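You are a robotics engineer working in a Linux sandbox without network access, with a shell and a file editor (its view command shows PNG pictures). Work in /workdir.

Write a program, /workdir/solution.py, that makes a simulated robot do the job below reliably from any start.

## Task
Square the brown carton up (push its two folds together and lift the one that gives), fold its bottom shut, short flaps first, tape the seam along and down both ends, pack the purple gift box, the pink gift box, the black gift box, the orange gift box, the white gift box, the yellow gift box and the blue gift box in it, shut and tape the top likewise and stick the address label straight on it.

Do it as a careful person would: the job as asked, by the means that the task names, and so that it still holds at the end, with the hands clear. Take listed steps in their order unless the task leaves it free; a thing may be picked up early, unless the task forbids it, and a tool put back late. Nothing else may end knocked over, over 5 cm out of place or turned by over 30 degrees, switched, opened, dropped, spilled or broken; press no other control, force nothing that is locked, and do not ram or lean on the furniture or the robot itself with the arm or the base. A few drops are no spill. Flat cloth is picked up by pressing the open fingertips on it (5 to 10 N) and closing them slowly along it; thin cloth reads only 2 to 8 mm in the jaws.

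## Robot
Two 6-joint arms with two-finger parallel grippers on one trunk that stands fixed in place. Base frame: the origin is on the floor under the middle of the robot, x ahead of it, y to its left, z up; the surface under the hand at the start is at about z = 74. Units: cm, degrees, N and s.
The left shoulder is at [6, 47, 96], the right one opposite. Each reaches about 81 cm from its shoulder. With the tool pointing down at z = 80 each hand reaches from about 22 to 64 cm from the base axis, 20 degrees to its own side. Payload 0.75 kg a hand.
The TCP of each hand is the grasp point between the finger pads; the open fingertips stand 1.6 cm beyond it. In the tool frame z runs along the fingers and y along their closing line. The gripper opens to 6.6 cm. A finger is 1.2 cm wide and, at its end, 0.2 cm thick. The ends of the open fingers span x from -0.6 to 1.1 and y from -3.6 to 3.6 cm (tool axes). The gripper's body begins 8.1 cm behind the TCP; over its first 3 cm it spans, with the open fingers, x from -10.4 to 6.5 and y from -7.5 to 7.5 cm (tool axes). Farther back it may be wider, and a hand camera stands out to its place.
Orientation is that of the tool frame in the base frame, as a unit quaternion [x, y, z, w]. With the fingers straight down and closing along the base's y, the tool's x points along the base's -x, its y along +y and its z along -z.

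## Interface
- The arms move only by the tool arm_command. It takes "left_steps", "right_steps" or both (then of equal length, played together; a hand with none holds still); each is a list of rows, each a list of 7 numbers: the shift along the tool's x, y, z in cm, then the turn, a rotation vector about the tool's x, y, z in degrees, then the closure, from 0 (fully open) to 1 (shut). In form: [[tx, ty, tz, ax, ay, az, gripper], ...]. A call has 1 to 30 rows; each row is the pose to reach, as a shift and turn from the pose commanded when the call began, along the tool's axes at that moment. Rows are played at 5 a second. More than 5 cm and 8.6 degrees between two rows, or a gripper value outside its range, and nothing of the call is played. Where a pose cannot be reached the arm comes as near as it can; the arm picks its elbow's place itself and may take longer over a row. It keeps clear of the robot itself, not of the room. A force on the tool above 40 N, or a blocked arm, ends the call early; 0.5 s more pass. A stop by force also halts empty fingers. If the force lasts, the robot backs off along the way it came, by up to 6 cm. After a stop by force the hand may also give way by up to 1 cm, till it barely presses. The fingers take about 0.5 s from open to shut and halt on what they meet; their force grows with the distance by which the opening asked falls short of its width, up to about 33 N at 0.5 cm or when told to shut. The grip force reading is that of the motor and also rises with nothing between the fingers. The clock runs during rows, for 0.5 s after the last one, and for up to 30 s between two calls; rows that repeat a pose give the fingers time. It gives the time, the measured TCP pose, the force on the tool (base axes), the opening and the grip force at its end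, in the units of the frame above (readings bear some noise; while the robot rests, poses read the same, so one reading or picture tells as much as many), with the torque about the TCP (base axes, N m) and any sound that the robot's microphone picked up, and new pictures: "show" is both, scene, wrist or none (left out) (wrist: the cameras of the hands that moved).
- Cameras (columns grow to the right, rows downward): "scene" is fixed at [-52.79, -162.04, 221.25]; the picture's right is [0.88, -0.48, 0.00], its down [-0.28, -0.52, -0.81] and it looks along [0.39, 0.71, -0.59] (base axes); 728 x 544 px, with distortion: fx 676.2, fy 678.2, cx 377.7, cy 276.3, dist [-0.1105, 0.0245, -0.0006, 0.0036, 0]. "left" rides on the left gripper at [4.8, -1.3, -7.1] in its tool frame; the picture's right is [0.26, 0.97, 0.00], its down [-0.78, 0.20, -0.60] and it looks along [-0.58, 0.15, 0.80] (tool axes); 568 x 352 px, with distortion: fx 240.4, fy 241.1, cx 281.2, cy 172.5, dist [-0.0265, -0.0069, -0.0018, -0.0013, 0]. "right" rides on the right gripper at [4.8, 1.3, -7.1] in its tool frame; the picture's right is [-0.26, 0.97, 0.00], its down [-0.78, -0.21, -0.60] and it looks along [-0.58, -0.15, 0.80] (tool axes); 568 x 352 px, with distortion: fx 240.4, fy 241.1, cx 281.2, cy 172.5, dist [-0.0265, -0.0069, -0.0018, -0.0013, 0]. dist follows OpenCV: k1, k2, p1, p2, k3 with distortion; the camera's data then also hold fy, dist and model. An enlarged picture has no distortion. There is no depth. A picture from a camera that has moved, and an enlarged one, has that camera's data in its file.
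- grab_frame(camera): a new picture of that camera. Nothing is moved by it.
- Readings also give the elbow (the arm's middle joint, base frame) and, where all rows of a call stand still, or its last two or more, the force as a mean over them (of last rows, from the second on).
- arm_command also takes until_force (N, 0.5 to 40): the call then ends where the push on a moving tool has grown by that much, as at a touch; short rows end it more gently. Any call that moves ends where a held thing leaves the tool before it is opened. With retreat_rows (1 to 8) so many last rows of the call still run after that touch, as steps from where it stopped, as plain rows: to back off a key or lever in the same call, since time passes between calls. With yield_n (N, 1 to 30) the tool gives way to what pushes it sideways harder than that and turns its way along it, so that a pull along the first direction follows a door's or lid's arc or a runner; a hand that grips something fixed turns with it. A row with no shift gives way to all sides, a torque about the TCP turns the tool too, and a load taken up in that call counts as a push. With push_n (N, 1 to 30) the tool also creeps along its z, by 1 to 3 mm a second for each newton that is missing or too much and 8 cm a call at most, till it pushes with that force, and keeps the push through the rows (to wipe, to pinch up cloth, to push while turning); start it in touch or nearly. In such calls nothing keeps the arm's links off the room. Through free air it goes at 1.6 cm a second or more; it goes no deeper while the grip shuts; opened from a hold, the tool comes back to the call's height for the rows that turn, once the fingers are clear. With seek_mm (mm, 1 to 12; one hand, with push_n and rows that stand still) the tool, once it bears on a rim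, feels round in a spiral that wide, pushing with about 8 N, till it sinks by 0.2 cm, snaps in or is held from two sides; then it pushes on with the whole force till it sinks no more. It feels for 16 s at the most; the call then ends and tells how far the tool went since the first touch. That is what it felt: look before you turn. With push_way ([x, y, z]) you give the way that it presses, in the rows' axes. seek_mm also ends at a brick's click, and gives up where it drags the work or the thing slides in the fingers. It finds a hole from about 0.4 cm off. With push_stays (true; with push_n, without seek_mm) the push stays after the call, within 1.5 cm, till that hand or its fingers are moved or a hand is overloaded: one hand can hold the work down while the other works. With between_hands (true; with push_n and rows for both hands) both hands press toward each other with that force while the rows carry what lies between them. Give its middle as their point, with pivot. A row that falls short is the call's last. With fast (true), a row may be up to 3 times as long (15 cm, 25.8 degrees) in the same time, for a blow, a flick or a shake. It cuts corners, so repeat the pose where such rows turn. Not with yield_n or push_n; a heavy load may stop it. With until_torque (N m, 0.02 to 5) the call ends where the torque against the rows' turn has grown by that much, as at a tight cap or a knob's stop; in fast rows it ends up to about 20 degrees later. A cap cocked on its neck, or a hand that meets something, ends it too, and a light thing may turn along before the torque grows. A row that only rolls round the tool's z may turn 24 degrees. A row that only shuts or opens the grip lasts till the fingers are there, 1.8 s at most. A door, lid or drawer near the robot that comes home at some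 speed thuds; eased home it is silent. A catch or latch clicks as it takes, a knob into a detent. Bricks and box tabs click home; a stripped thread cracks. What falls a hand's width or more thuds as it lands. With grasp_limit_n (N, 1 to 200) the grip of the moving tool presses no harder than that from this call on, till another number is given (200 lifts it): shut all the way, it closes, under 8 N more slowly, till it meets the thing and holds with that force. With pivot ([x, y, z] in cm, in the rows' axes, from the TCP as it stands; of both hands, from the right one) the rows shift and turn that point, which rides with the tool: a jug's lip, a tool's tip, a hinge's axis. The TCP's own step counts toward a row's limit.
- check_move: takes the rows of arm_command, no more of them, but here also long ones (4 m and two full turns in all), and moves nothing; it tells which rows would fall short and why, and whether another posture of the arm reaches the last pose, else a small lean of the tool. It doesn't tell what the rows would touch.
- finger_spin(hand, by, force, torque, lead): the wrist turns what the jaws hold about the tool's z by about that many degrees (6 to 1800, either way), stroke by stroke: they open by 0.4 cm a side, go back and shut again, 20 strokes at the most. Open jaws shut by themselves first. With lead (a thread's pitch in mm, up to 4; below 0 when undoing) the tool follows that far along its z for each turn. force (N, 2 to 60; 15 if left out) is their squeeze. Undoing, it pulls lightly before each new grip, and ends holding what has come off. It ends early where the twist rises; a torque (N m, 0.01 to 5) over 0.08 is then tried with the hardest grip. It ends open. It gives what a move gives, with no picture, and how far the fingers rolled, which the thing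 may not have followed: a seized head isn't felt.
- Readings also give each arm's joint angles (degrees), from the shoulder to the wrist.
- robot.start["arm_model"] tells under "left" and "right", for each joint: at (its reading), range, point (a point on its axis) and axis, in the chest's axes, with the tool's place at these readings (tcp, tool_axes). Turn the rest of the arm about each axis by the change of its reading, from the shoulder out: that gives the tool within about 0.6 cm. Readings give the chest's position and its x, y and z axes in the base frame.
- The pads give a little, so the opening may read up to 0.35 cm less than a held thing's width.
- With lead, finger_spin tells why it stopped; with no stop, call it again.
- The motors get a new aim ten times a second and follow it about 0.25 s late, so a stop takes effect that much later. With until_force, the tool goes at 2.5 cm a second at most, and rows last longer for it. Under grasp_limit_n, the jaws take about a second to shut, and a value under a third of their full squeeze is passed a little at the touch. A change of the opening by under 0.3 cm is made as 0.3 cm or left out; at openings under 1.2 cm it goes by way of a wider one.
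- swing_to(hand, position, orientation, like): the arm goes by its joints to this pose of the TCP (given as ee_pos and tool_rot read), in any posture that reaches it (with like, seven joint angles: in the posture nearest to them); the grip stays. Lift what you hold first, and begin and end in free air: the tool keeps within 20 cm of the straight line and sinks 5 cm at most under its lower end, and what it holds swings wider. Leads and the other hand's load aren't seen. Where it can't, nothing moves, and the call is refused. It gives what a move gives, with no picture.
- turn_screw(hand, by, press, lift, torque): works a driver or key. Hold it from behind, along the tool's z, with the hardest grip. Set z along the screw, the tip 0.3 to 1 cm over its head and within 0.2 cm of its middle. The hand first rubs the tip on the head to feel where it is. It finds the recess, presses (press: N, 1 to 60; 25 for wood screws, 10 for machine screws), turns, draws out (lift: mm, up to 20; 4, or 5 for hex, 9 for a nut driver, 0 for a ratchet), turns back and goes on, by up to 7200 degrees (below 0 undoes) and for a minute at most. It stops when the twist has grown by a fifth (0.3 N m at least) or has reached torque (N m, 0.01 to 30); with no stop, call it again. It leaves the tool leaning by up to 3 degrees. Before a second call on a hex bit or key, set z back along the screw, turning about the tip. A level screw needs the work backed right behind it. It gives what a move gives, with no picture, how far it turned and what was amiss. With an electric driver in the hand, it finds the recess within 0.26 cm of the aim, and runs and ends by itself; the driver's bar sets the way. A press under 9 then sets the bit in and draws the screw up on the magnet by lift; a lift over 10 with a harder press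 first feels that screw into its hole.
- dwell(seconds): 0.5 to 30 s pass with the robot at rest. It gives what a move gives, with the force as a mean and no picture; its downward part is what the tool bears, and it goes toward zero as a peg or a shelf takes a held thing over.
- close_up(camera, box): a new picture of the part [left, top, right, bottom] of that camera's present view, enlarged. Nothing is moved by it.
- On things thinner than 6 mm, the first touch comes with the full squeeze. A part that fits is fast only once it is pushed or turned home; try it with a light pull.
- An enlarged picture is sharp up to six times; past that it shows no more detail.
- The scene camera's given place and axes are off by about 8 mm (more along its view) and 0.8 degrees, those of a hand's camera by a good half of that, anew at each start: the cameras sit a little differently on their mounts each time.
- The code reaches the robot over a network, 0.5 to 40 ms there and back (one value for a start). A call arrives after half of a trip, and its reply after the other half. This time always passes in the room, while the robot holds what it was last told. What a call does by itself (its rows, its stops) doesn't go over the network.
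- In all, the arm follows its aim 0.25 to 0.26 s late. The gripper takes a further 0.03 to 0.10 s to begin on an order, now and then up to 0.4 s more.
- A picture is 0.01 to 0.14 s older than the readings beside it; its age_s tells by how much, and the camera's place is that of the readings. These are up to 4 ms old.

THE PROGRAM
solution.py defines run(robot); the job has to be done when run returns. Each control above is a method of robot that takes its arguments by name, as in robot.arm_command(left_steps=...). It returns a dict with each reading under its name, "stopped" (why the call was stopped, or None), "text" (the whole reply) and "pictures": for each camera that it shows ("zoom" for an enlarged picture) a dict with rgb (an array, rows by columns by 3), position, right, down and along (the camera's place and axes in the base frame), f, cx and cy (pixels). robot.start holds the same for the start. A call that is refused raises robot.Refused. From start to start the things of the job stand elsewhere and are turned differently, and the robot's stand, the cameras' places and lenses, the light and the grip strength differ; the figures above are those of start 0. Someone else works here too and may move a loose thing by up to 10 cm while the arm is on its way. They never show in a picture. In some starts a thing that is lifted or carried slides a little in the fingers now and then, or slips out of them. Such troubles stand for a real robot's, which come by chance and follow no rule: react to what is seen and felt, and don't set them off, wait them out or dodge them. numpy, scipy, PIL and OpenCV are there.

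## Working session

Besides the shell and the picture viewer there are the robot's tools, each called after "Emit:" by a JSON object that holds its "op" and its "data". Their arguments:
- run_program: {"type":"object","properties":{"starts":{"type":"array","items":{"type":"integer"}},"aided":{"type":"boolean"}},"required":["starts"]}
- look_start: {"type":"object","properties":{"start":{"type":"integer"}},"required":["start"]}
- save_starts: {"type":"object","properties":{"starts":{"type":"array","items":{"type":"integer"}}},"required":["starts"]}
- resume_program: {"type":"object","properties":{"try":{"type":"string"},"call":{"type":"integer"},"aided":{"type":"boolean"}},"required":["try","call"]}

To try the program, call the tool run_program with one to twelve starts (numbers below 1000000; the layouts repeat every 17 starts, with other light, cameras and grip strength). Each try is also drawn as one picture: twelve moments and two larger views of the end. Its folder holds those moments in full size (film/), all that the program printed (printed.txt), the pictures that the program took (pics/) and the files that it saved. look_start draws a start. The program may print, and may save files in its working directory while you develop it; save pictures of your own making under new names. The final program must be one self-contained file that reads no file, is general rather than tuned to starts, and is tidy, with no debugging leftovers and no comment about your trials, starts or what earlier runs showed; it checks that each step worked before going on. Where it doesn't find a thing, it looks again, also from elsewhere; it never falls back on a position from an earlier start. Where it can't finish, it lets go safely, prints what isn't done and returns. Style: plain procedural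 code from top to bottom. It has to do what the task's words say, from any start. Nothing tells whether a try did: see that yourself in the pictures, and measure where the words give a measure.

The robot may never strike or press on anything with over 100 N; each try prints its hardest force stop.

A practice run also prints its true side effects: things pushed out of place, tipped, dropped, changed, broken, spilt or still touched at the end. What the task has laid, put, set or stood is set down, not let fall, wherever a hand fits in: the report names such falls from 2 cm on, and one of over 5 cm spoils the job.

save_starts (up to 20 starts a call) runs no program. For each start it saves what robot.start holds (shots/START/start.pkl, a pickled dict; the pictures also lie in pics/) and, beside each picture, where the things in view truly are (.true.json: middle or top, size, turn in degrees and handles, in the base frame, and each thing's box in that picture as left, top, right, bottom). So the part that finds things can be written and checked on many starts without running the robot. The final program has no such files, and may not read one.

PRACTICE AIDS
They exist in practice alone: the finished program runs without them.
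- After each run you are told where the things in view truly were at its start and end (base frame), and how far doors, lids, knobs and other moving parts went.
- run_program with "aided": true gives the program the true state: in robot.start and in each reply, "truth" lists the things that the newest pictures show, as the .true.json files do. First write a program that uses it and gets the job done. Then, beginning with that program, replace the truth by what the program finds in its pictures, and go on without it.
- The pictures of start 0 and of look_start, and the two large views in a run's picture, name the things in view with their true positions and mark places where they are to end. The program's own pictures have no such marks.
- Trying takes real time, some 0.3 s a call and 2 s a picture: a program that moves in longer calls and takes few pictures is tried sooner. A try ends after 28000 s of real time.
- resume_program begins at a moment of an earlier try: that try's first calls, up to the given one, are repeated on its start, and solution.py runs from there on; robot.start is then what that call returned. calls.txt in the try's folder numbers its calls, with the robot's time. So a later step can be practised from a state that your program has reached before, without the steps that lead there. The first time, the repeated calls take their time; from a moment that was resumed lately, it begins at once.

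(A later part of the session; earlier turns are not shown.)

```bash
cd /workdir; cat src/shapes.py src/gifts.py src/carton.py
```

```text
# ---------------------------------------------------------------- the things

GIFT = vec(5.0, 5.0, 3.8)
ROLLER, ROLL, HANDLE = vec(14.15, -5.1, 0.0), vec(3.67, 0.92, 0.0), vec(-8.9, -1.72, 0.0)


def gift_solids(x, y, yaw, z=TABLE):
    return [block(flat_pose(x, y, yaw, z), GIFT * (-0.5, -0.5, 0), GIFT * (0.5, 0.5, 1))]


def flat_solids(x, y, yaw):
    """The flat carton about the middle of the long wall that it lies on: x toward its right fold."""
    T = flat_pose(x, y, yaw)
    return [block(T, (5.25, -13.65, 1.0), (29.1, 13.65, 1.37)),
            block(T @ pose((-12, 0, 0.55), rot_y(-2)), (-0.1, -13.3, -0.17), (16.75, 13.3, 0.17))]


def gun_solids(T):
    """The tape gun about its middle: x from the handle to the roller, z along the roll's axis, away from the side plate."""
    angles = np.radians(np.arange(16) // 4 * 90 + np.tile((10, 35, 55, 80), 4))
    ring = np.column_stack([np.cos(angles), np.sin(angles)])
    handle = prism(T @ pose(HANDLE, np.roll(np.eye(3), 1, 0)), 0.7 * ring + np.sign(ring) * (0.45, 0.9), -6.35, 6.35)
    plate = prism(T, [(-3.8, -3.1), (9.6, -4.55), (9.6, -1.5), (3.7, 2.6), (-3.8, 2.25)], -2.9, -2.65)
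    return [handle, drum(T, ROLL, 5.4, -2.4, 2.4), drum(T, ROLL, 3.78, 2.3, 2.42), drum(T, ROLLER, 1.2, -2.6, 2.6, 16), plate]


def lying_gun_solids(x, y, yaw):
    return gun_solids(flat_pose(x, y, yaw, TABLE + 2.9))


def feeder_solids(x, y, yaw):
    """The feeder, and the label that it offers toward its -y."""
    T = flat_pose(x, y, yaw)
    return [block(T, (-5.9, -5.0, 0), (5.9, 5.8, 7.3)), block(T, (-3.8, -8.3, 7.48), (3.8, 3.1, 7.5))]


def easel_solids(x, y, yaw):
    return [block(flat_pose(x, y, yaw) @ pose((0, 0, 0), rot_y(28.5)), (0, -21.1, 0), (0.3, 21.1, 30.3))]


# ---------------------------------------------------------------- gift boxes

GIFT_SQUEEZE = 12
SLOPES = (0, -15, 15, -30, 30, -42, -52)


def lying_about(but=()):
    """The solids of the things on the table, which may hide something."""
    return solids_at({name: place for name, place in PLACES.items() if name not in but}) + ROOM["stand"]


def find_again(hand, name, views):
    """Finds a thing where it was or near there; failing that it looks from elsewhere. Tells how far it has moved."""
    was = PLACES[name]
    for reach, style in ((2.0, None), (13, None), (13, (0, 10, 0)), (25, (70, 30, 60)), (70, (-70, 30, -60))):
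        if style:
            views = views + [peek(hand, vec(*was[:2], TABLE + 2), *style, distance=33), zoom(vec(*was[:2], TABLE), reach + 5)]
        if name in GIFTS:
            near = [gift for gift in GIFTS if gift in PLACES and np.hypot(*(PLACES[gift] - was)[:2]) < reach + 3]
            found = find_gifts(views, near, lying_about(but=near), was, reach)
        else:
            found = {name: find(views, name, lying_about(but=[name]), was, reach)}
        if found.get(name) is not None:
            for thing, place in found.items():
                note(thing, place)
            return np.hypot(*(PLACES[name] - was)[:2])
    raise Trouble("the %s is not to be found" % title(name))


def title(name):
    return name + " gift box" if name in GIFTS else dict(gun="tape gun", feeder="label feeder").get(name, name)


def gift_grip(slope, quarter, twist=0.0, side=0.0):
    """The tool's pose on a gift box, in the box's frame; the hand leans by `slope` to the side of its camera."""
    return put((0.25, 0, 0.8), (0, 0, GIFT[2] - 1.2), rot_z(90 * quarter + twist) @ rot_x(side) @ rot_y(180 + slope))


def from_above(T, height):
    return [shifted(T, height * UP), T]


def grasp_ways(name, slope):
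    B = flat_pose(*PLACES[name])
    return [from_above(B @ gift_grip(slope, quarter, twist, side), 7)
            for twist, side in ((0, 0), (14, 0), (-14, 0), (0, 10), (0, -10), (14, 10), (-14, -10), (14, -10), (-14, 10)) for quarter in range(4)]


def held_gift(hand, expected):
    """The pose of the gift box in the tool's frame, as the hand's camera shows it; None if the hand holds none."""
    if not 3.2 < opening(hand) < 5.6:
        return None
    T, view = at(hand), look(hand)
    held = lambda x: pose((x[0], 0, x[1])) @ expected @ pose((0, 0, 0), turn(expected[1, :3], x[2]))
    numbers, _, share = fit_edges([view], lambda x: [block(T @ held(x), GIFT * (-0.5, -0.5, 0), GIFT * (0.5, 0.5, 1))],
                                  (0, 0, 0), (0.6, 0.5, 6), (20, 12, 7, 4, 3))
    return held(numbers) if share > 0.25 else expected


def take_gift(hand, name, slope):
    """Picks the gift box up, and gives its pose in the tool's frame."""
    for attempt in range(6):
        fingers(hand, 0.0)
        set_out(hand, grasp_ways(name, slope), [name], gap=0.8)
        if find_again(hand, name, [look(hand)]) > 2.0:
            continue
        way = min(grasp_ways(name, slope), key=lambda way: np.linalg.norm(rotvec(goal(hand)[:3, :3].T @ way[0][:3, :3])))
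        B = flat_pose(*PLACES[name])
        if move(**{hand: [shifted(way[1], 3 * UP), way[1]]}, cm=1.5) and lag(hand)[2] < 0.9:
            fingers(hand, 1.0, 5, grasp_limit_n=GIFT_SQUEEZE)
            if 3.2 < opening(hand) < 5.6:
                quarter = round(np.degrees(np.arctan2(-(inv(B) @ way[1])[0, 1], (inv(B) @ way[1])[1, 1])) / 90)
                K = inv(gift_grip(slope, quarter))
                STATE[hand]["held"] = np.array([(*apply(K, (x, y, z)), 1.2) for x in (-1.5, 1.5) for y in (-1.5, 1.5) for z in (1.1, 2.7)])
                move(**{hand: shifted(way[1], 7 * UP)})
                K = held_gift(hand, K)
                if K is not None:
                    del PLACES[name], ROOM[name]
                    return K
        let_go(hand, 0.0)
    raise Trouble("could not pick up the %s" % title(name))


def let_go(hand, closure, rise=8.0):
    fingers(hand, closure)
    STATE[hand].update(held=np.zeros((0, 4)), load=None)
    move(**{hand: shifted(goal(hand), rise * UP)}, cm=2.0)


def set_gift(hand, K, B, rise, ignore=()):
    """Sets the held gift box down at this pose, whichever side comes first. Tells if it was still in the hand."""
    sides = [B @ pose((0, 0, 0), rot_z(90 * quarter)) for quarter in range(4)]
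    merit, number, way, q = rate(hand, [from_above(shifted(side @ inv(K), 1.0 * UP), rise) for side in sides], ignore, gap=0.8)
    if merit < -0.8:
        raise Trouble("the %s hand cannot set the gift box down" % hand)
    travel(hand, q)
    K = held_gift(hand, K)
    if K is not None:
        T = sides[number] @ inv(K)
        move(**{hand: [shifted(T, rise * UP), shifted(T, 1.5 * UP)]})
        T = shifted(T, -lag(hand) * (1, 1, 0))
        move(**{hand: shifted(T, -0.35 * UP)}, cm=0.6)
    let_go(hand, 0.1, rise)
    return K is not None


def free_spots(hand, name, busy):
    """Places on the table that are free and handy for this hand, the nearest first."""
    spots = PLAN[::8, ::8].reshape(-1, 3) + TABLE * UP
    room = ruler(blocks_but((name, "table")) + busy)(np.column_stack([spots + 6 * UP, np.full(len(spots), 3.0)])).min(0)
    out = np.linalg.norm((spots - SHOULDER[hand])[:, :2], axis=1)
    good = (room > 4.5) & (spots[:, 0] > STATE["edge"] + 5) & (out > 26) & (out < 56) & (np.abs(spots[:, 1]) < 53)
    cost = np.linalg.norm(spots[:, :2] - PLACES[name][:2], axis=1) + 3 * np.maximum(out - 46, 0) - 3 * np.minimum(room, 7)
    return spots[good][np.argsort(cost[good])]


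def move_aside(name, busy):
    """Puts a gift box on a free and handy place, off these blocks."""
    hand = HANDS[int(PLACES[name][1] < -0.8)]
    fingers(hand, 0.0)
    slope = max(SLOPES, key=lambda slope: min(rate(hand, grasp_ways(name, slope), [name], gap=0.8)[0], 0.6) - abs(slope) / 500)
    places = [vec(*spot_[:2], bearing_of(spot_ - SHOULDER[hand])) for spot_ in free_spots(hand, name, busy)[:30]]
    merit, number = rate(hand, [from_above(flat_pose(*place) @ gift_grip(slope, quarter), 7) for place in places for quarter in range(4)], [name])[:2]
    if merit < 0:
        raise Trouble("there is no room for the %s" % title(name))
    set_gift(hand, take_gift(hand, name, slope), flat_pose(*places[number // 4]), 7)
    note(name, places[number // 4])
    find_again(hand, name, [look(hand)])


# ---------------------------------------------------------------- the opened carton

# Its frame: x along the seam, toward the right arm; z toward the flaps that are being worked on.
HALF, SHORT_HINGE, FLAP, BOARD = vec(12.15, 8.7, 5.05), 4.7, 8.6, 0.175
FLAPS = dict(near=Y, far=-Y, lefthand=X, righthand=-X)
SHELL = ("walls", *FLAPS)
CARTON = dict(lying=True, bottom=False, numbers=np.zeros(8))


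def upright_pose(x, y, yaw):
    return flat_pose(x, y, yaw, TABLE + HALF[2] + (BOARD if CARTON["bottom"] else FLAP))


def carton_pose(x, y, yaw, shear=0.0):
    """The middle of the carton. Lying, it is placed by the wall that it lies on."""
    if CARTON["lying"]:
        return flat_pose(x, y, yaw) @ pose(rot_y(shear) @ UP * HALF[1] + BOARD * UP, rot_x(90))
    return upright_pose(x, y, yaw)


def carton_now():
    return carton_pose(*CARTON["numbers"][:4])


def hinge_of(flap, shear=0.0):
    """The frame of a flap's crease in the carton's frame, with y inward; and half its length."""
    inward, skew = FLAPS[flap], rot_z(-shear)
    if inward[1]:
        return pose(-skew @ inward * HALF[1] + HALF[2] * UP, tool_axes(UP, inward)), HALF[0]
    return pose(-inward * HALF[0] + SHORT_HINGE * UP, tool_axes(UP, skew @ inward)), HALF[1]


def carton_parts(x, y, yaw, shear, *angles):
    C, parts = carton_pose(x, y, yaw, shear), dict(walls=[])
    for flap, angle in zip(FLAPS, angles):
        H, half = hinge_of(flap, shear)
        parts[flap] = [block(C @ H @ pose((0, 0, 0), rot_x(-angle)), (0.25 - half, -BOARD, 0), (half - 0.25, BOARD, FLAP))]
        parts["walls"].append(block(C @ H, (-half, -BOARD, -2 * H[2, 3] - FLAP * (not CARTON["bottom"])), (half, BOARD, 0)))
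    if CARTON["bottom"]:
        parts["walls"].append(block(C, -HALF - (0, 0, BOARD), HALF * (1, 1, -1) + (0, 0, 3 * BOARD)))
    return parts


def carton_solids(*numbers):
    return sum(carton_parts(*numbers).values(), [])


def expect(**changes):
    """Notes what has been done to the carton: its place (x, y, yaw), its shear or the angles of its flaps."""
    numbers = CARTON["numbers"].copy()
    for name, value in changes.items():
        numbers[slice(3) if name == "place" else 3 + ("shear", *FLAPS).index(name)] = value
    CARTON["numbers"] = numbers
    ROOM.update(carton_parts(*numbers))


def angle_of(flap):
    return CARTON["numbers"][3 + ("shear", *FLAPS).index(flap)]


def fit_carton(views, reach, unsure):
    """The carton's numbers as the views show them, and the share of its edges that are met. `unsure` gives ranges of angles."""
    numbers, others = CARTON["numbers"], lying_about()
    numbers = search(views, carton_solids, varied(numbers, 2, np.linspace(-3, 3, 7) * min(reach, 8) ** 0.8), reach, max(0.6, reach / 9), others)[0]
    for name, (low, high) in unsure.items():
        index = 3 + ("shear", *FLAPS).index(name)
        numbers = search(views, carton_solids, varied(numbers, index, np.arange(low, high + 1, 4) - numbers[index]), 1.0 * (index == 3), 0.5, others)[0]
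    return fit_edges(views, lambda x: carton_solids(*x), numbers, (1, 1, 3, 4, 6, 6, 6, 6), (7, 5, 3, 2), others=others)[::2]


def inspect(reach=3.0, instead=(), **unsure):
    """Looks at the carton with all cameras and notes how it stands: about as expected, or else in one of the other states."""
    views, states = [], [dict(CARTON), *instead]
    for bearing, tilt, further in ((0, 35, reach), (50, 30, 12.0), (-50, 30, 20.0)):
        middle = carton_now()[:3, 3] + 3 * UP
        views += [peek(hand, middle, bearing, tilt, distance=36) for hand in HANDS] + [zoom(middle, 22 + further)]
        fits = []
        for state in states:
            CARTON.update(state)
            fits.append((*fit_carton(views, further, unsure), state))
        numbers, share, state = max(fits, key=lambda fit: fit[1])
        print("inspect", numbers.round(1), [round(fit[1], 2) for fit in fits])
        CARTON.update(dict(state, numbers=numbers) if share > 0.4 else states[0])
        expect()
        if share > 0.4:
            return views
    raise Trouble("the carton is not as it should be")


def glance():
    """Notes how the carton has shifted, without moving the hands."""
    numbers, share = fit_carton([look("left"), zoom(carton_now()[:3, 3], 22)], 3.0, {})
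    print("glance", numbers.round(1), round(share, 2))
    if share > 0.35:
        expect(place=numbers[:3])
```

```bash
cd /workdir; cat src/setup.py src/flaps.py
```

```text
# ---------------------------------------------------------------- setting the carton up

DIAGONAL = -50.0


def workplace():
    return vec(max(37.0, STATE["edge"] + 8.5), -3.0, DIAGONAL)


def anvil_way(F, along):
    """The left hand, half open, standing on the table behind the left fold."""
    T = F @ put(TIP, (-13.3, along, -0.2), tool_axes(lean(X, 27), -Y))
    return [shifted(T, 10 * UP), shifted(T, 2 * UP), T]


def pusher(F, along, flip, x, z, slope=12.0):
    """The open right hand with the inside of its rear finger's tip at this place of the carton's cross-section."""
    return F @ put((0.25, 3.3 * flip, 1.6), (x, along, z), tool_axes(lean(-X, slope), flip * X))


def pusher_way(F, along, flip, first, last):
    """The right hand comes down beside the right fold, and carries it on an arc from one angle of the wall to another."""
    fold = lambda angle: vec(10.6 + 17 * np.cos(np.radians(angle)), 0.3 + 17 * np.sin(np.radians(angle)))
    x, z = fold(first) + (2.8, -0.2)
    way = [pusher(F, along, flip, x, z + rise, np.interp(first, (20, 120), (12, 45))) for rise in (8 if first < 8 else 4, 2, 0)]
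    for angle in np.linspace(first, last, 24):
        x, z = fold(angle) + unit((-13.4, 0.3) - fold(angle)) * np.interp(angle, (2, 30, 60, 120), (3.2, 2.6, 1.6, 1.2))
        way.append(pusher(F, along, flip, x, z, np.interp(angle, (20, 120), (12, 45))))
    return way


def fold_places(F, ignore):
    """Where along the folds the hands have the most room, and how much."""
    options = []
    for along in (0, -2, 2, -4, 4):
        left = rate("left", [anvil_way(F, np.clip(along, -3, 3))], ignore)
        right = rate("right", [pusher_way(F, along, flip, 2, 100) for flip in (1, -1)], ignore)
        options.append((min(left[0], right[0]) - 0.05 * abs(along), along))
    return max(options)


def drag_ways(hand, F, G):
    """A shut hand bears on the flat carton with the back of a finger, and takes it from F to G."""
    ways = []
    for way_in in (SIDE[hand] * X, Y, unit(Y + SIDE[hand] * X)):
        for flip in (1, -1):
            T = put(TIP, (7 - 11 * SIDE[hand], 0, -0.1), tool_axes(lean(way_in, 25), flip * way_in))
            ways.append([shifted(F @ T, 6 * UP)] + [blend(F, G, t) @ T for t in (0, 0.5, 1)] + [shifted(G @ T, 6 * UP)])
    return ways


def squaring_place():
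    """The nearest place for the flat carton where it can be squared and stood up."""
    now, fixed, best = PLACES["carton"], ("carton", "table", *GIFTS, *HANDS), (-99, None)
    rim = [(x, y, z) for x in range(-12, 30, 2) for y in (-13.3, -6.5, 0, 6.5, 13.3) for z in (1, 5)]
    places = [vec(*(now[:2] + shift[:2] + 8.5 * (heading(now[2]) - heading(yaw))[:2]), yaw) for shift in disc(7.5, 1.5) for yaw in (now[2], -82, -90)]
    for place in sorted(places, key=lambda place: np.linalg.norm((place - now) / (1, 1, 4))):
        G, cost = flat_pose(*place), 0.2 * far_off(place) + 0.03 * np.linalg.norm((place - now) / (1, 1, 4))
        merit = min(ruler(blocks_but(fixed))(np.column_stack([apply(G, rim), np.zeros(len(rim))])).min() / 2, 0.8)
        if merit - cost > best[0]:
            merit = min(merit, fold_places(G, fixed)[0])
        if merit - cost > best[0]:
            merit = min(merit, rate("left", standing_ways(carton_pose(*place), workplace()), fixed)[0])
        best = max(best, (merit - cost, place), key=lambda item: item[0])
    return best[1]


def make_room(place):
    """Moves the gift boxes that lie where the hands or the carton will have to be."""
    F, G, W = flat_pose(*PLACES["carton"]), flat_pose(*place), flat_pose(*workplace())
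    busy = [block(G, (-22, -6.5, 0), (35, 6.5, 9)), block(W, (-14.5, -11, 0), (14.5, 11, 9)), block(W @ pose((0, 0, 0), rot_z(-40)), (-14.5, -11, 0), (14.5, 11, 9))]
    if far_off(place):
        busy += [block(blend(F, G, t), (-12, -13.5, 0), (29, 13.5, 9)) for t in (0.5, 1)]
    for name in sorted(GIFTS, key=lambda name: -np.hypot(*(PLACES[name] - PLACES["carton"])[:2])):
        if ruler(busy)(vec(*PLACES[name][:2], TABLE + 2, 3.3)[None]).min() < 0:
            move_aside(name, busy)


def far_off(place):
    return np.hypot(*(place - PLACES["carton"])[:2]) > 1.4 or abs(place[2] - PLACES["carton"][2]) > 4


def find_flat():
    F = flat_pose(*PLACES["carton"])
    find_again("left", "carton", [peek(hand, apply(F, (x, 0, 1)), tilt=10) for hand, x in zip(HANDS, (-8, 25))] + [zoom(apply(F, (8, 0, 0)), 24)])


def lay_ready():
    """Slides the flat carton to where there is room to square it."""
    find_flat()
    place = squaring_place()
    for attempt in range(3):
        make_room(place)
        if not far_off(place):
            return
        for hand in HANDS:
            fingers(hand, 1.0)
        F, G = flat_pose(*PLACES["carton"]), flat_pose(*place)
        left, right = set_out_both({hand: drag_ways(hand, F, G) for hand in HANDS}, ("carton", "table"))
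        move(left[1:], right[1:], cm=1.0)
        note("carton", place)
        find_flat()


def square():
    """Pushes the carton's two folds together till the right one rises, and so far over that it springs back to square."""
    expect(place=PLACES.pop("carton"), shear=88.0)
    del ROOM["carton"]
    for attempt in range(4):
        F, angle, ignore = flat_pose(*CARTON["numbers"][:3]), max(2.0, 90 - angle_of("shear")), (*SHELL, "table")
        fingers("left", 0.5)
        fingers("right", 0.0)
        along = fold_places(F, (*ignore, *HANDS))[1]
        left = set_out("left", [anvil_way(F, np.clip(along, -3, 3))], (*ignore, "right"), gap=1.0)
        right = set_out("right", [pusher_way(F, along, flip, angle, 100 + 4 * attempt) for flip in (1, -1)], (*ignore, "left"), gap=1.0)
        move(left[1], right[1])
        move(left[2], shifted(right[2], -1.2 * UP) if angle < 8 else right[2], cm=0.7)
        if angle < 8:
            error = lag("right")[2] - 0.5 - 0.2 * attempt
            right = [shifted(T, error * UP) for T in right]
            move(right=right[2], cm=0.5)
        move(right=right[3], cm=0.7)
        move(right=right[4:])
        call("dwell", seconds=20)
        move(right=[shifted(goal("right"), F[:3, :3] @ shift) for shift in ((4, 0, 1), (10, 0, 4), (10, 0, 9))])
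        move(left=[shifted(goal("left"), F[:3, :3] @ shift) for shift in ((-1.5, 0, 2), (-6, 0, 16))])
        expect(place=(*apply(F, (3, 0, 0))[:2], CARTON["numbers"][2]), shear=0.0)
        inspect(reach=6.0, shear=(-20, 88))
        if abs(angle_of("shear")) < 9:
            return
    raise Trouble("the carton would not stay square")


def standing_way(C, S, flip, slant):
    """The left hand takes the upper long flap of the lying carton C and swings it up till it stands at S."""
    G = pose((-4.5, HALF[1], 11.2), tool_axes(rot_y(-slant) @ -UP, flip * Y))
    first = C @ pose(G[:3, 3], rot_x(-12) @ G[:3, :3])
    last = S @ pose(G[:3, 3], rot_x(-11) @ G[:3, :3])
    back = shifted(first, -6 * (C @ G)[:3, 2])
    way = [shifted(back, 6 * UP), back, first]
    for t in np.linspace(0, 1, 7):
        T, tilts = blend(first, last, t), np.radians(89 * t + vec(0, 4, 8))
        way.append(pose((*T[:2, 3], TABLE + 2 + (17.2 * np.cos(tilts) + (11.5 + S[2, 3] - TABLE) * np.sin(tilts)).max()), T[:3, :3]))
    return way + [shifted(S @ G, -0.3 * UP)]


def standing_ways(C, place):
    return [standing_way(C, upright_pose(*place), flip, slant) for slant in (25, 40, 55, 10) for flip in (1, -1)]


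def stand_up():
    """Stands the lying carton up at the workplace, with the flaps that face the robot on top."""
    for attempt in range(4):
        fingers("left", 0.0)
        stand_aside("right", upright_pose(*workplace())[None, :3, 3])
        way = set_out("left", standing_ways(carton_now(), workplace()), SHELL)
        move(left=way[1])
        move(left=way[2], cm=1.5)
        fingers("left", 1.0, 6, grasp_limit_n=200)
        move(left=way[3:], cm=1.5, degrees=4)
        fingers("left", 0.5)
        move(left=shifted(goal("left"), 7 * UP - 4 * goal("left")[:3, 2]))
        before = dict(CARTON)
        CARTON["lying"] = False
        expect(place=workplace())
        inspect(4.0, [before])
        if not CARTON["lying"]:
            return set_straight()
    raise Trouble("could not stand the carton up")


def set_straight():
    """Takes the standing carton by its near long flap, and draws it to the workplace if it is off."""
    for attempt in range(3):
        off = CARTON["numbers"][:3] - workplace()
        if np.hypot(*off[:2]) < 2.0 and abs(off[2]) < 6:
            return
        C, S = carton_now(), upright_pose(*workplace())
        grips = [hinge_of("near")[0] @ pose((0, 0, 0), rot_x(-angle_of("near"))) @ pose((0, 0, 6.8), tool_axes(lean(X, slant), flip * Y))
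                 for slant in (0, 20, -20, 35, -35) for flip in (1, -1)]
        fingers("right", 0.3)
        stand_aside("left", S[None, :3, 3])
        way = set_out("right", [[C @ G @ pose((0, 0, -6))] + [blend(C, S, t) @ G for t in (0, 0.33, 0.66, 1)] for G in grips], SHELL)
        move(right=way[1], cm=1.5)
        fingers("right", 1.0, 5, grasp_limit_n=200)
        move(right=way[2:], cm=1.0, degrees=3)
        fingers("right", 0.5)
        move(right=goal("right") @ pose((0, 0, -7)))
        expect(place=workplace())
        inspect(4.0)


def tipping_way(hand, C, L, flip, swing_):
    """A shut hand presses the back of a finger on an end wall, and rolls the carton from C onto its far wall, at L."""
    way_in = SIDE[hand] * X
    hold = lambda gap: put((0.25, flip * 0.2, 1.6), vec(0, -5.3, 0.3) - way_in * (HALF[0] + 0.3 + gap),
                           rot_x(swing_) @ tool_axes(lean(way_in, 28), flip * way_in))
    way = [shifted(C @ hold(3), 4 * UP), C @ hold(2), C @ hold(-0.8)]
    for t in np.linspace(0, 1, 10):
        B = blend(C, pose(L[:3, 3], L[:3, :3] @ rot_x(90)), t) @ pose((0, 0, 0), rot_x(-90 * t))
        low = apply(B, [(0, y, z) for y in (-8.9, 8.9) for z in (-13.7, 5.2)])[:, 2].min()
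        way.append(shifted(B, (TABLE + 1.5 - low) * UP) @ hold(-0.8))
    return way + [L @ hold(-0.8), L @ hold(2), shifted(L @ hold(3), 8 * UP)]


def tip_over():
    """Rolls the carton between both hands from its open top onto its side, with that top toward the robot."""
    place = vec(workplace()[0] + 4, -3, -90)
    for attempt in range(4):
        C, L = carton_now(), flat_pose(*place, TABLE + HALF[1] + BOARD) @ pose((0, 0, 0), rot_x(-90))
        for hand in HANDS:
            fingers(hand, 1.0)
        left, right = set_out_both({hand: [tipping_way(hand, C, L, flip, swing_) for swing_ in (60, 50) for flip in (1, -1)] for hand in HANDS}, SHELL)
        move(left[1], right[1], hold=2)
        move(left[2], right[2], cm=1.0)
        move(left[3:-3], right[3:-3], cm=2.0, degrees=4)
        move(left[-3:-1], right[-3:-1], cm=1.0)
        move(left[-1], right[-1])
        before = dict(CARTON)
        CARTON.update(lying=True, bottom=True)
        expect(place=place, shear=0, **dict.fromkeys(FLAPS, 0))
        inspect(4.0, [before])
        if CARTON["lying"]:
            return
    raise Trouble("could not turn the carton over")


# ---------------------------------------------------------------- flaps

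def on_flap(flap, angles, radius, along=0.0, side=1):
    """Places for a fingertip beside a flap at these angles: outside it (side 1) or inside (-1), `along` the carton's x or y."""
    H = carton_now() @ hinge_of(flap, angle_of("shear"))[0]
    along *= np.cross(FLAPS[flap], UP).sum()
    return [apply(H, rot_x(-angle) @ (along, -0.5 * side, radius)) for angle in angles]


def inward(flap):
    return carton_now()[:3, :3] @ FLAPS[flap]


def short_way(flap, roll, last, along=0.0):
    """A shut hand folds a short flap, and on into the carton."""
    angles, axes = np.linspace(min(angle_of(flap), 0) - 20, last, 20), tool_axes(-UP, rot_z(roll) @ inward(flap))
    way = [put(TIP, place, turn(np.cross(inward(flap), UP), np.interp(angle, (0, 90, 165), (30, 20, -12))) @ axes)
           for angle, place in zip(angles, on_flap(flap, angles, 6.0, along))]
    return [shifted(way[0], 2 * UP - 2 * inward(flap))] + way


def back_out(way, flap):
    """The way back from a folded short flap."""
    return way[11:][::-1] + [shifted(way[11], 7 * UP - 2 * inward(flap))]


def crease_short_flaps():
    """Folds both short flaps so far in that they stay shut."""
    for attempt in range(3):
        for hand in HANDS:
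            fingers(hand, 1.0)
        ways = {hand: [short_way(hand + "hand", roll, 170) for roll in (58, -58, 122, -122)] for hand in HANDS}
        left, right = set_out_both(ways, ("walls", "lefthand", "righthand"), gap=0.8)
        move(left[1:], right[1:], cm=1.0)
        call("dwell", seconds=6)
        move(back_out(left, "lefthand"), back_out(right, "righthand"))
        expect(lefthand=92, righthand=92, shear=0)
        inspect(lefthand=(0, 110), righthand=(0, 110))
        if min(angle_of("lefthand"), angle_of("righthand")) > 84:
            return
    raise Trouble("the short flaps would not stay down")


def long_ways(flap, last=110):
    """A shut hand folds a long flap from outside, and ends bearing on it."""
    angles = np.linspace(min(angle_of(flap), 0) - 20, last, 16)
    ways = [[put(TIP, place, tool_axes(lean(rot_z(slant) @ inward(flap), slope), flip * np.cross(inward(flap), UP)))
             for place in on_flap(flap, angles, 6.0, -2.5)] for slope, slant in ((36, 0), (44, 0), (44, 15), (44, 30), (52, 30)) for flip in (1, -1)]
    return [[shifted(way[0], 2 * UP - inward(flap))] + way for way in ways]


def holding_ways(first, along):
    """The open left hand brings the far flap down with one finger; the other one lands on the near flap."""
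    ways = []
    for slope, slant, flip in [(slope, slant, flip) for slope in (48, 56) for slant in (38, 50) for flip in (1, -1)]:
        way_in = rot_z(slant) @ inward("far")
        across = np.cross(way_in, UP)
        way = [put(TIP, place + 3.45 * across, tool_axes(lean(way_in, slope), flip * across))
               for place in on_flap("far", np.linspace(first, 95, 8), 6.6, along)]
        ways.append([shifted(way[0], 3 * UP - 2 * way_in)] + way + [shifted(way[-1], -1.6 * UP)])
    return ways


def hold_both():
    """While the right hand keeps the near flap down, the left one takes over both long flaps."""
    tip, outward = apply(goal("right"), TIP), -inward("near")
    flatter = put(TIP, (*tip[:2], carton_now()[2, 3] + HALF[2] - 0.7), turn(np.cross(UP, outward), 18) @ goal("right")[:3, :3])
    move(shifted(goal("left"), 10 * UP - 5 * inward("far")), flatter)
    expect(near=90, far=45)
    fingers("left", 0.0)
    move(left=set_out("left", holding_ways(25, 8.5) + holding_ways(25, 7.0), SHELL, gap=0.5)[1:], cm=1.0)
    expect(far=90)
    move(right=shifted(goal("right"), 10 * UP + 8 * outward))


def fold_long_flaps():
    """Folds both long flaps at once, so that the light carton stays where it is."""
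    left, right = set_out_both(dict(left=long_ways("far"), right=long_ways("near")), SHELL, gap=0.8)
    move(left[1:], right[1:], cm=1.0)
    hold_both()
```

```bash
cd /workdir; cat src/tape.py src/dev.py; cat w/e46.py w/e43.py
```

```text
# ---------------------------------------------------------------- taping

GRIP, NOSE, GUN_WEIGHT = vec(-7.5, -1.72, 0.0), vec(15.3, 0.0, -2.9), 4.5
TOP = HALF[2] + BOARD


def gun_in_tool(droop, x=0.25, z=1.4, roll=0.0, pitch=0.0):
    """The tape gun in the tool's frame: at a droop of 90 degrees it hangs along the fingers."""
    return pose((x, 0, z), rot_y(droop + 180) @ from_rotvec((roll, 0, pitch))) @ pose(-GRIP)


def gun_grip(place, raised, K):
    """The tool's pose on the tape gun that lay at this place and is raised about its nose."""
    return flat_pose(*place, TABLE + 2.9) @ pose(NOSE, rot_y(raised)) @ pose(-NOSE) @ inv(K)


def carry_gun(K):
    balls = [(x, -1.72, 0, 2.2) for x in (-14, -11, -4)] + [(*ROLLER, 2.8), (10.5, -3.5, 0, 2.8)]
    balls += [(*(ROLL + 3 * heading(60 * k)), 3.0) for k in range(6)]
    STATE["right"].update(gun=K, held=np.column_stack([apply(K, np.array(balls)[:, :3]), np.array(balls)[:, 3]]),
                          load=(apply(K, (2, 0, 0)), 0.6 * GUN_WEIGHT * UP))


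def held_gun(droops):
    """Notes how the tape gun sits in the right hand. Tells if it is there."""
    if not 1.6 < opening("right") < 3.4:
        return False
    STATE["right"]["held"] = np.zeros((0, 4))
    T = at("right")
    views = [look("right"), look("left"), zoom(apply(T @ gun_in_tool(droops[0]), ROLL), 22)]
    fits = [fit_edges(views, lambda x: gun_solids(T @ gun_in_tool(*x)), (droop, 0.25, 1.0, 0, 0), (10, 1, 1, 2, 3), (24, 16, 10, 6, 4, 3, 2),
                      others=blocks_but(["gun"])) for droop in droops]
    numbers, errors, share = max(fits, key=lambda fit: fit[2])
    print("gun", numbers.round(1), errors.round(2), round(share, 2))
    carry_gun(gun_in_tool(*numbers))
    STATE["right"]["droop"] = numbers[0]
    return share > 0.3


def take_gun():
    """Takes the tape gun by its handle, and lets it swing round in the fingers till it hangs as it is needed."""
    for attempt in range(4):
        fingers("right", 0.0)
        ways = lambda: [from_above(gun_grip(PLACES["gun"], 0, gun_in_tool(droop)), 8) for droop in (20, 10, 0, 35)]
        set_out("right", ways(), ["gun"], gap=0.8)
        if find_again("right", "gun", [look("right"), zoom(vec(*PLACES["gun"][:2], TABLE), 20)]) > 2.0:
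            continue
        way = min(ways(), key=lambda way: np.linalg.norm(rotvec(goal("right")[:3, :3].T @ way[0][:3, :3])))
        move(right=[shifted(way[1], 3 * UP), way[1]], cm=1.5)
        fingers("right", 1.0, 5, grasp_limit_n=200)
        if 1.6 < opening("right") < 3.4:
            hanging = gun_grip(PLACES["gun"], 90, gun_in_tool(139))
            hanging[:3, 3] = (*way[1][:2, 3] + 8 * heading(PLACES["gun"][2])[:2], TABLE + 27)
            move(right=[pose(hanging[:3, 3], way[1][:3, :3]), hanging], cm=2.0)
            fingers("right", 1.0, 8, grasp_limit_n=10)
            fingers("right", 1.0, 6, grasp_limit_n=200)
            if held_gun((140, 132, 148, 122)):
                del ROOM["gun"]
                return PLACES.pop("gun")
        let_go("right", 0.0)
    raise Trouble("could not pick up the tape gun")


def put_gun_back(home):
    """Stands the tape gun on its nose and lays it down, letting it swing back in the fingers."""
    if held_gun((STATE["right"]["droop"],)):
        K, droop = STATE["right"]["gun"], STATE["right"]["droop"]
        swung = lambda to: pose((0.25, 0, 1.4), rot_y(to - droop)) @ pose((-0.25, 0, -1.4)) @ K
        ways = [[gun_grip(home, first * t, swung(last + t * (droop - last))) for t in np.linspace(1, 0, 8)] for first in (70, 60) for last in (20, 5, 35)]
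        ways = [[shifted(way[0], 5 * UP)] + way for way in ways]
        way = set_out("right", [way[:2] for way in ways if rate_empty("right", way) > 0.3] or [ways[0][:2]], ["table"])
        move(right=way[1], cm=1.5)
        STATE["right"]["load"] = None
        move(right=next(full for full in ways if full[0] is way[0])[2:], cm=1.5)
    let_go("right", 0.0)
    note("gun", home)
    find_again("right", "gun", [look("right"), zoom(vec(*home[:2], TABLE), 22)])


def rate_empty(hand, way):
    held, STATE[hand]["held"] = STATE[hand]["held"], np.zeros((0, 4))
    merit = rate(hand, [way], gap=0.8)[0]
    STATE[hand]["held"] = held
    return merit


def rolling(x, z, slope, y=0.0):
    """The tool's pose that has the roller's axis at this place of the carton, z counted from its top, with the handle ahead."""
    axes = np.column_stack([rot_y(-slope) @ -X, rot_y(-slope) @ UP, Y])
    return carton_now() @ put(ROLLER, (x, y, TOP + z), axes) @ inv(STATE["right"]["gun"])


def roll(*places):
    move(right=[rolling(*place) for place in places], cm=0.7, degrees=4)


def backing_ways():
    """The open left hand stands against the left end wall."""
    ways = []
    for slope, flip in [(slope, flip) for slope in (35, 25, 45) for flip in (1, -1)]:
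        T = carton_now() @ put(TIP, (-HALF[0] - 0.4, 0, TOP - 3), tool_axes(lean(X, slope), flip * Y))
        ways.append([shifted(T, -4 * inward("lefthand")), T])
    return ways


def roller_lag():
    return carton_now()[:3, :3].T @ lag("right", apply(STATE["right"]["gun"], ROLLER))


def tape_left_end():
    set_out("right", [[rolling(-16, -4.8, 88)]], gap=1.0)
    roll((-14, -4.8, 88), (-9.3, -4.8, 88), (-9.3, -0.5, 88), (-12.5, 1, 86), (-12.5, 3, 82))


def tape_top(first, last):
    """Sets the roller on the seam and runs it along in short runs, as long as it is felt to bear on the top."""
    landing, depth = np.clip(first, -9.5, 9.5), -0.6
    roll((landing, 3, 78), (landing, depth, 78))
    for x in (first, *np.arange(first + 3, last, 5), last):
        if roller_lag()[2] < 0.5 or abs(roller_lag()[0]) > 2.5:
            break
        depth = np.clip(depth + roller_lag()[2] - 1.7, -1.8, 0.4)
        roll((x - roller_lag()[0], depth, 78))


def tape_right_end():
    move(left=set_out("left", backing_ways(), SHELL)[1], cm=1.0)
    set_out("right", [[rolling(16.5, -0.7, 25)]], gap=1.0)
    roll((15, -0.7, 25), (10, -0.7, 25), (10, -5.5, 25), (16, -5.5, 25))
    move(shifted(goal("left"), -4 * inward("lefthand")), [rolling(20, -5, 35), rolling(25, -3, 70)], cm=1.5)


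def tape_seam():
    """Runs the tape up the left end, along the seam and down the right end."""
    tape_left_end()
    glance()
    tape_top(-11.3, -9)
    move(left=shifted(goal("left"), 5 * UP - 12 * inward("far")))
    tape_top(-9, 11.5)
    roll((12, 3, 78))
    glance()
    tape_right_end()


def tape_shows(view, spot_, along):
    """How much more orange the seam is at this spot than the board beside it."""
    C, tints = carton_now(), []
    for across in ((-1.5, -0.8, 0.8, 1.5), (-5.5, -4.5, 4.5, 5.5)):
        points = apply(C, [spot_ + y * Y + step * along for y in across for step in (-0.5, 0.5)])
        tints.append(tints_at(view, points[~hidden(points, view["eye"][:3, 3], [block(C, -HALF, HALF)])])[0])
    return (np.median(tints[0], 0) - np.median(tints[1], 0)) @ (1, -0.5, 0) if min(map(len, tints)) > 3 else 0.0


def is_taped():
    """Looks whether the tape lies all along the seam and down both ends."""
    spots = [(vec(x, 0, TOP + 0.1), X) for x in np.linspace(-10.5, 10.5, 8)]
    spots += [(vec(x, 0, TOP - z), UP) for x in (-HALF[0] - 0.3, HALF[0] + 0.3) for z in (1.3, 3.6)]
    views = inspect()
    for hand, x, bearing, tilt in (("left", -12, 0, 50), ("right", 12, -60, 45), ("left", 0, 70, 35), ("right", 0, 50, 40), ("right", 12, -80, 55)):
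        shows = [max(tape_shows(view, *item) for view in views) for item in spots]
        print("tape", np.round(shows, 2))
        if min(shows) > 0.12:
            return True
        views.append(peek(hand, apply(carton_now(), (x, 0, 3)), bearing, tilt, distance=27))
    return all(max(tape_shows(view, *item) for view in views) > 0.12 for item in spots)


import pickle, os, glob, copy
from PIL import Image
np.set_printoptions(precision=2, suppress=True, linewidth=200)
DEV = dict(n=0, log=[])
_call = call

def call(name, **arguments):
    reply = _call(name, **arguments)
    DEV["n"] += 1
    if reply.get("truth"): DEV["truth"] = reply["truth"]
    return reply

_move = move
def move(*a, **k):
    ok = _move(*a, **k)
    r = STATE["reply"]
    for h in HANDS:
        if k.get(h) is not None and ok:
            s = STATE[h]
            DEV["log"].append((h, s["q"], posture(h, s["aim"], s["q"])[0], posture(h, at(h), s["q"])[0], s["slack"], r[h + "_wrist_force"], r[h + "_ft_torque"], DEV["n"], s["load"]))
    return ok

def show(h, tag=""):
    r = STATE["reply"]; T = at(h); A = goal(h)
    print(DEV["n"], tag, h[0], "pos", T[:3, 3].round(1), "lag", lag(h).round(1), "rot", rotvec(T[:3, :3] @ A[:3, :3].T).round(1), "F", np.round(r[h + "_wrist_force"]), "w", r[h + "_grip_width"], "q", joints(h).round().astype(int))

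def dproject(p, X):
    d = np.atleast_2d(X) - p["position"]
    z = d @ p["along"]
    x, y = d @ p["right"] / z, d @ p["down"] / z
    return np.column_stack([p["cx"] + p["f"] * x, p["cy"] + p.get("fy", p["f"]) * y])

def snap(cam, name=None, box=None):
    r = call("grab_frame", camera=cam) if box is None else call("close_up", camera=cam, box=[int(b) for b in box])
    p = next(iter(r["pictures"].values()))
    name = "%s%03d" % (name or cam[0], DEV["n"])
    Image.fromarray(p["rgb"]).save(name + ".png")
    pickle.dump(p | {"truth": r.get("truth"), "tools": {h: at(h) for h in HANDS}, "q": {h: motor_angles(h) for h in HANDS}, "w": {h: opening(h) for h in HANDS}, "slack": {h: STATE[h]["slack"] for h in HANDS}}, open(name + ".pkl", "wb"))
    return p

def dzoom(X, radius=25):
    p = DEV.get("scene") or STATE["robot"].start["pictures"]["scene"]
    u, v = dproject(p, X)[0]
    r = radius * p["f"] / np.linalg.norm(X - p["position"])
    return snap("scene", "z", [max(0, u - r * 1.33), max(0, v - r), min(727, u + r * 1.33), min(543, v + r)])

def things():
    t = DEV.get("truth") or STATE["robot"].start["truth"]
    return t["things"] if isinstance(t, dict) else t

def truth(name):
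    return next((x for x in things() if x["name"] == name), None)

def angles(X=None, radius=25):
    snap("scene") if X is None else dzoom(np.asarray(X, float), radius)
    short = lambda s: "".join(w[0] for w in s.replace("brown carton", "").replace("bottom", "B").replace("top", "T").replace("flap", "").replace("wall", "W").replace("red tape", "").split()) or "C"
    print("   ", DEV["n"], "; ".join("%s %s" % (short(x["name"]), "%d" % x["now"] if "now" in x else (x.get("centre", x.get("top")), x.get("yaw"), x.get("tilt"))) for x in sorted(things(), key=lambda x: x["name"]) if "carton" in x["name"] or "tape" in x["name"]))

_view_of = view_of
def view_of(picture, hand=None):
    v = _view_of(picture, hand)
    name = "%s%03d" % (hand[0] if hand else "S" if "dist" in picture and np.any(picture["dist"]) else "z", DEV["n"])
    if "robot" in STATE and DEV.get("save", True):
        pickle.dump(picture | {"truth": DEV.get("truth"), "q": {h: motor_angles(h) for h in HANDS}, "w": {h: opening(h) for h in HANDS}, "cal": calib()}, open(name + ".pkl", "wb"))
        Image.fromarray(picture["rgb"]).save(name + ".png")
    v["file"] = name
    return v

def calib():
    return copy.deepcopy(dict(mount=MOUNT, shoulder=SHOULDER, offsets={h: STATE[h]["offsets"] for h in HANDS}, places=PLACES, room=ROOM, carton=CARTON, held={h: STATE[h]["held"] for h in HANDS}))

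def versus():
    """Found places against the truth."""
    T = {t["name"]: t for t in things()}; out = []
    for n, p in PLACES.items():
        t = next((t for k, t in T.items() if "yaw" in t and "centre" in t and (k == "brown carton" if n == "carton" else n + " gift" in k if n in GIFTS else k.endswith(n))), None)
        if t: out.append("%s %.1f %.1f %.0f" % (n[:3], p[0] - t["centre"][0], p[1] - t["centre"][1], wrap(p[2] - t["yaw"], 90 if n in GIFTS else 360)))
    print("   vs truth:", "; ".join(out))

def checkpoint(**extra):
    keep = {k: v for k, v in STATE.items() if k != "robot"}
    keep["reply"] = {k: v for k, v in keep["reply"].items() if k != "pictures"}
    pickle.dump(dict(state=keep, n=DEV["n"], truth=DEV.get("truth"), scene=DEV.get("scene") or STATE["robot"].start["pictures"]["scene"], extra=extra, cal=calib()), open("ck%d.pkl" % DEV["n"], "wb"))
    print("CHECKPOINT", DEV["n"])

def resume(robot, run, n):
    c = pickle.load(open("/workdir/runs/%03d_start%s/ck%d.pkl" % (run, DEV.get("start") or os.getcwd().split("start")[-1], n), "rb"))
    if "state" in c: STATE.update(c["state"])
    else:
        STATE["reply"] = c["last"]
        for h in HANDS: STATE[h] = dict(q=c["q"][h], grip=c["grip"][h], load=None, slack=c["slack"][h], goal=c["goal"][h], aim=c["aim"][h])
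    STATE["robot"] = robot
    if "cal" in c:
        for d, k in ((MOUNT, "mount"), (SHOULDER, "shoulder"), (PLACES, "places"), (ROOM, "room"), (CARTON, "carton")): d.update(c["cal"].get(k, {}))
    DEV.update(n=c["n"], scene=c["scene"], truth=c.get("truth"))
    return c["extra"]

def run(robot):
    try:
        trial(robot)
    except (Trouble, robot.Refused) as e:
        print("TROUBLE", DEV["n"], e)
    pickle.dump(DEV["log"], open("log.pkl", "wb"))
    print(" " * 1500)

def state(tag=""):
    """The carton as believed, against the truth."""
    print(tag, "believed", CARTON["numbers"].round(1))
    angles(carton_now()[:3, 3], 28)

def start_or_resume(robot, run=None, n=None):
    if run: return resume(robot, run, n)
    begin(robot); mount_cameras(); furnish()
    STATE["scene"] = view_of(robot.start["pictures"]["scene"])
    survey(); checkpoint()

if "roll" in globals():
    _roll = roll
    def roll(*places):
        for p in (places if DEV.get("slow") else [None]):
            _roll(*([p] if p else places)); C = inv(carton_now()); K0 = STATE["right"]["gun"]
            print("  ", DEV["n"], "cmd", np.round(p or places[-1], 1), "read", (apply(C @ at("right") @ K0, ROLLER) - TOP * UP).round(1), "w", opening("right"), "left lag", (C[:3, :3] @ lag("left")).round(1))

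def trial(robot):
    resume(robot, 81, 187); furnish()
    move(left=shifted(goal("left"), -0.8 * UP)); held_gun((140, 132, 148, 122))
    tape_seam(); state("taped"); checkpoint()
    C = carton_now()
    for target, bearing, tilt in (((-12, 0, 2), 0, 55), ((0, 0, 5), 0, 20)):
        peek("left", apply(C, target), bearing, tilt, distance=26)
    checkpoint()

def trial(robot):
    resume(robot, 74, 43)
    F = flat_pose(*PLACES["carton"])
    busy = [block(F, (-26, -10, 0), (0, 10, 5)), block(flat_pose(40, -4, 0), (-17, -17, 0), (17, 17, 5))]
    for n in ("black", "orange"):
        move_aside(n, busy); print(n, PLACES[n], truth(n + " gift box"), DEV["n"])
    checkpoint()
    h = "left"; P = flat_pose(*PLACES["feeder"])
    def way(pitch, slant, flip):
        T = P @ put(TIP, (0, -8.3 + 1.5, 7.5), tool_axes(rot_z(slant) @ lean((0, 1, 0), 90 - pitch), flip * UP))
        back = shifted(T, -5 * unit(T[:3, 2] * (1, 1, 0)))
        return [shifted(back, 6 * UP), back, T, shifted(T, -11 * P[:3, 1] + 2 * UP)]
    fingers(h, 0.6)
    W = set_out(h, [way(p, s, f) for p in (20, 30) for s in (0, -30, 30) for f in (1, -1)], ["feeder"]); print(W[0], joints(h))
    move(left=W[1]); look(h); move(left=W[2], cm=1); look(h); zoom(P[:3, 3] - 8 * P[:3, 1] + 7 * UP, 12)
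    checkpoint(W=W)
    fingers(h, 1, 5, grasp_limit_n=200); show(h); look(h)
    for t in (0.3, 0.6, 1.0):
        move(left=blend(W[2], W[3], t), cm=1); show(h); look(h); zoom(at(h)[:3, 3], 12); print(truth("address label"))
    move(left=shifted(W[3], 12 * UP)); look(h); zoom(at(h)[:3, 3], 12); print(truth("address label"))
    checkpoint()
```

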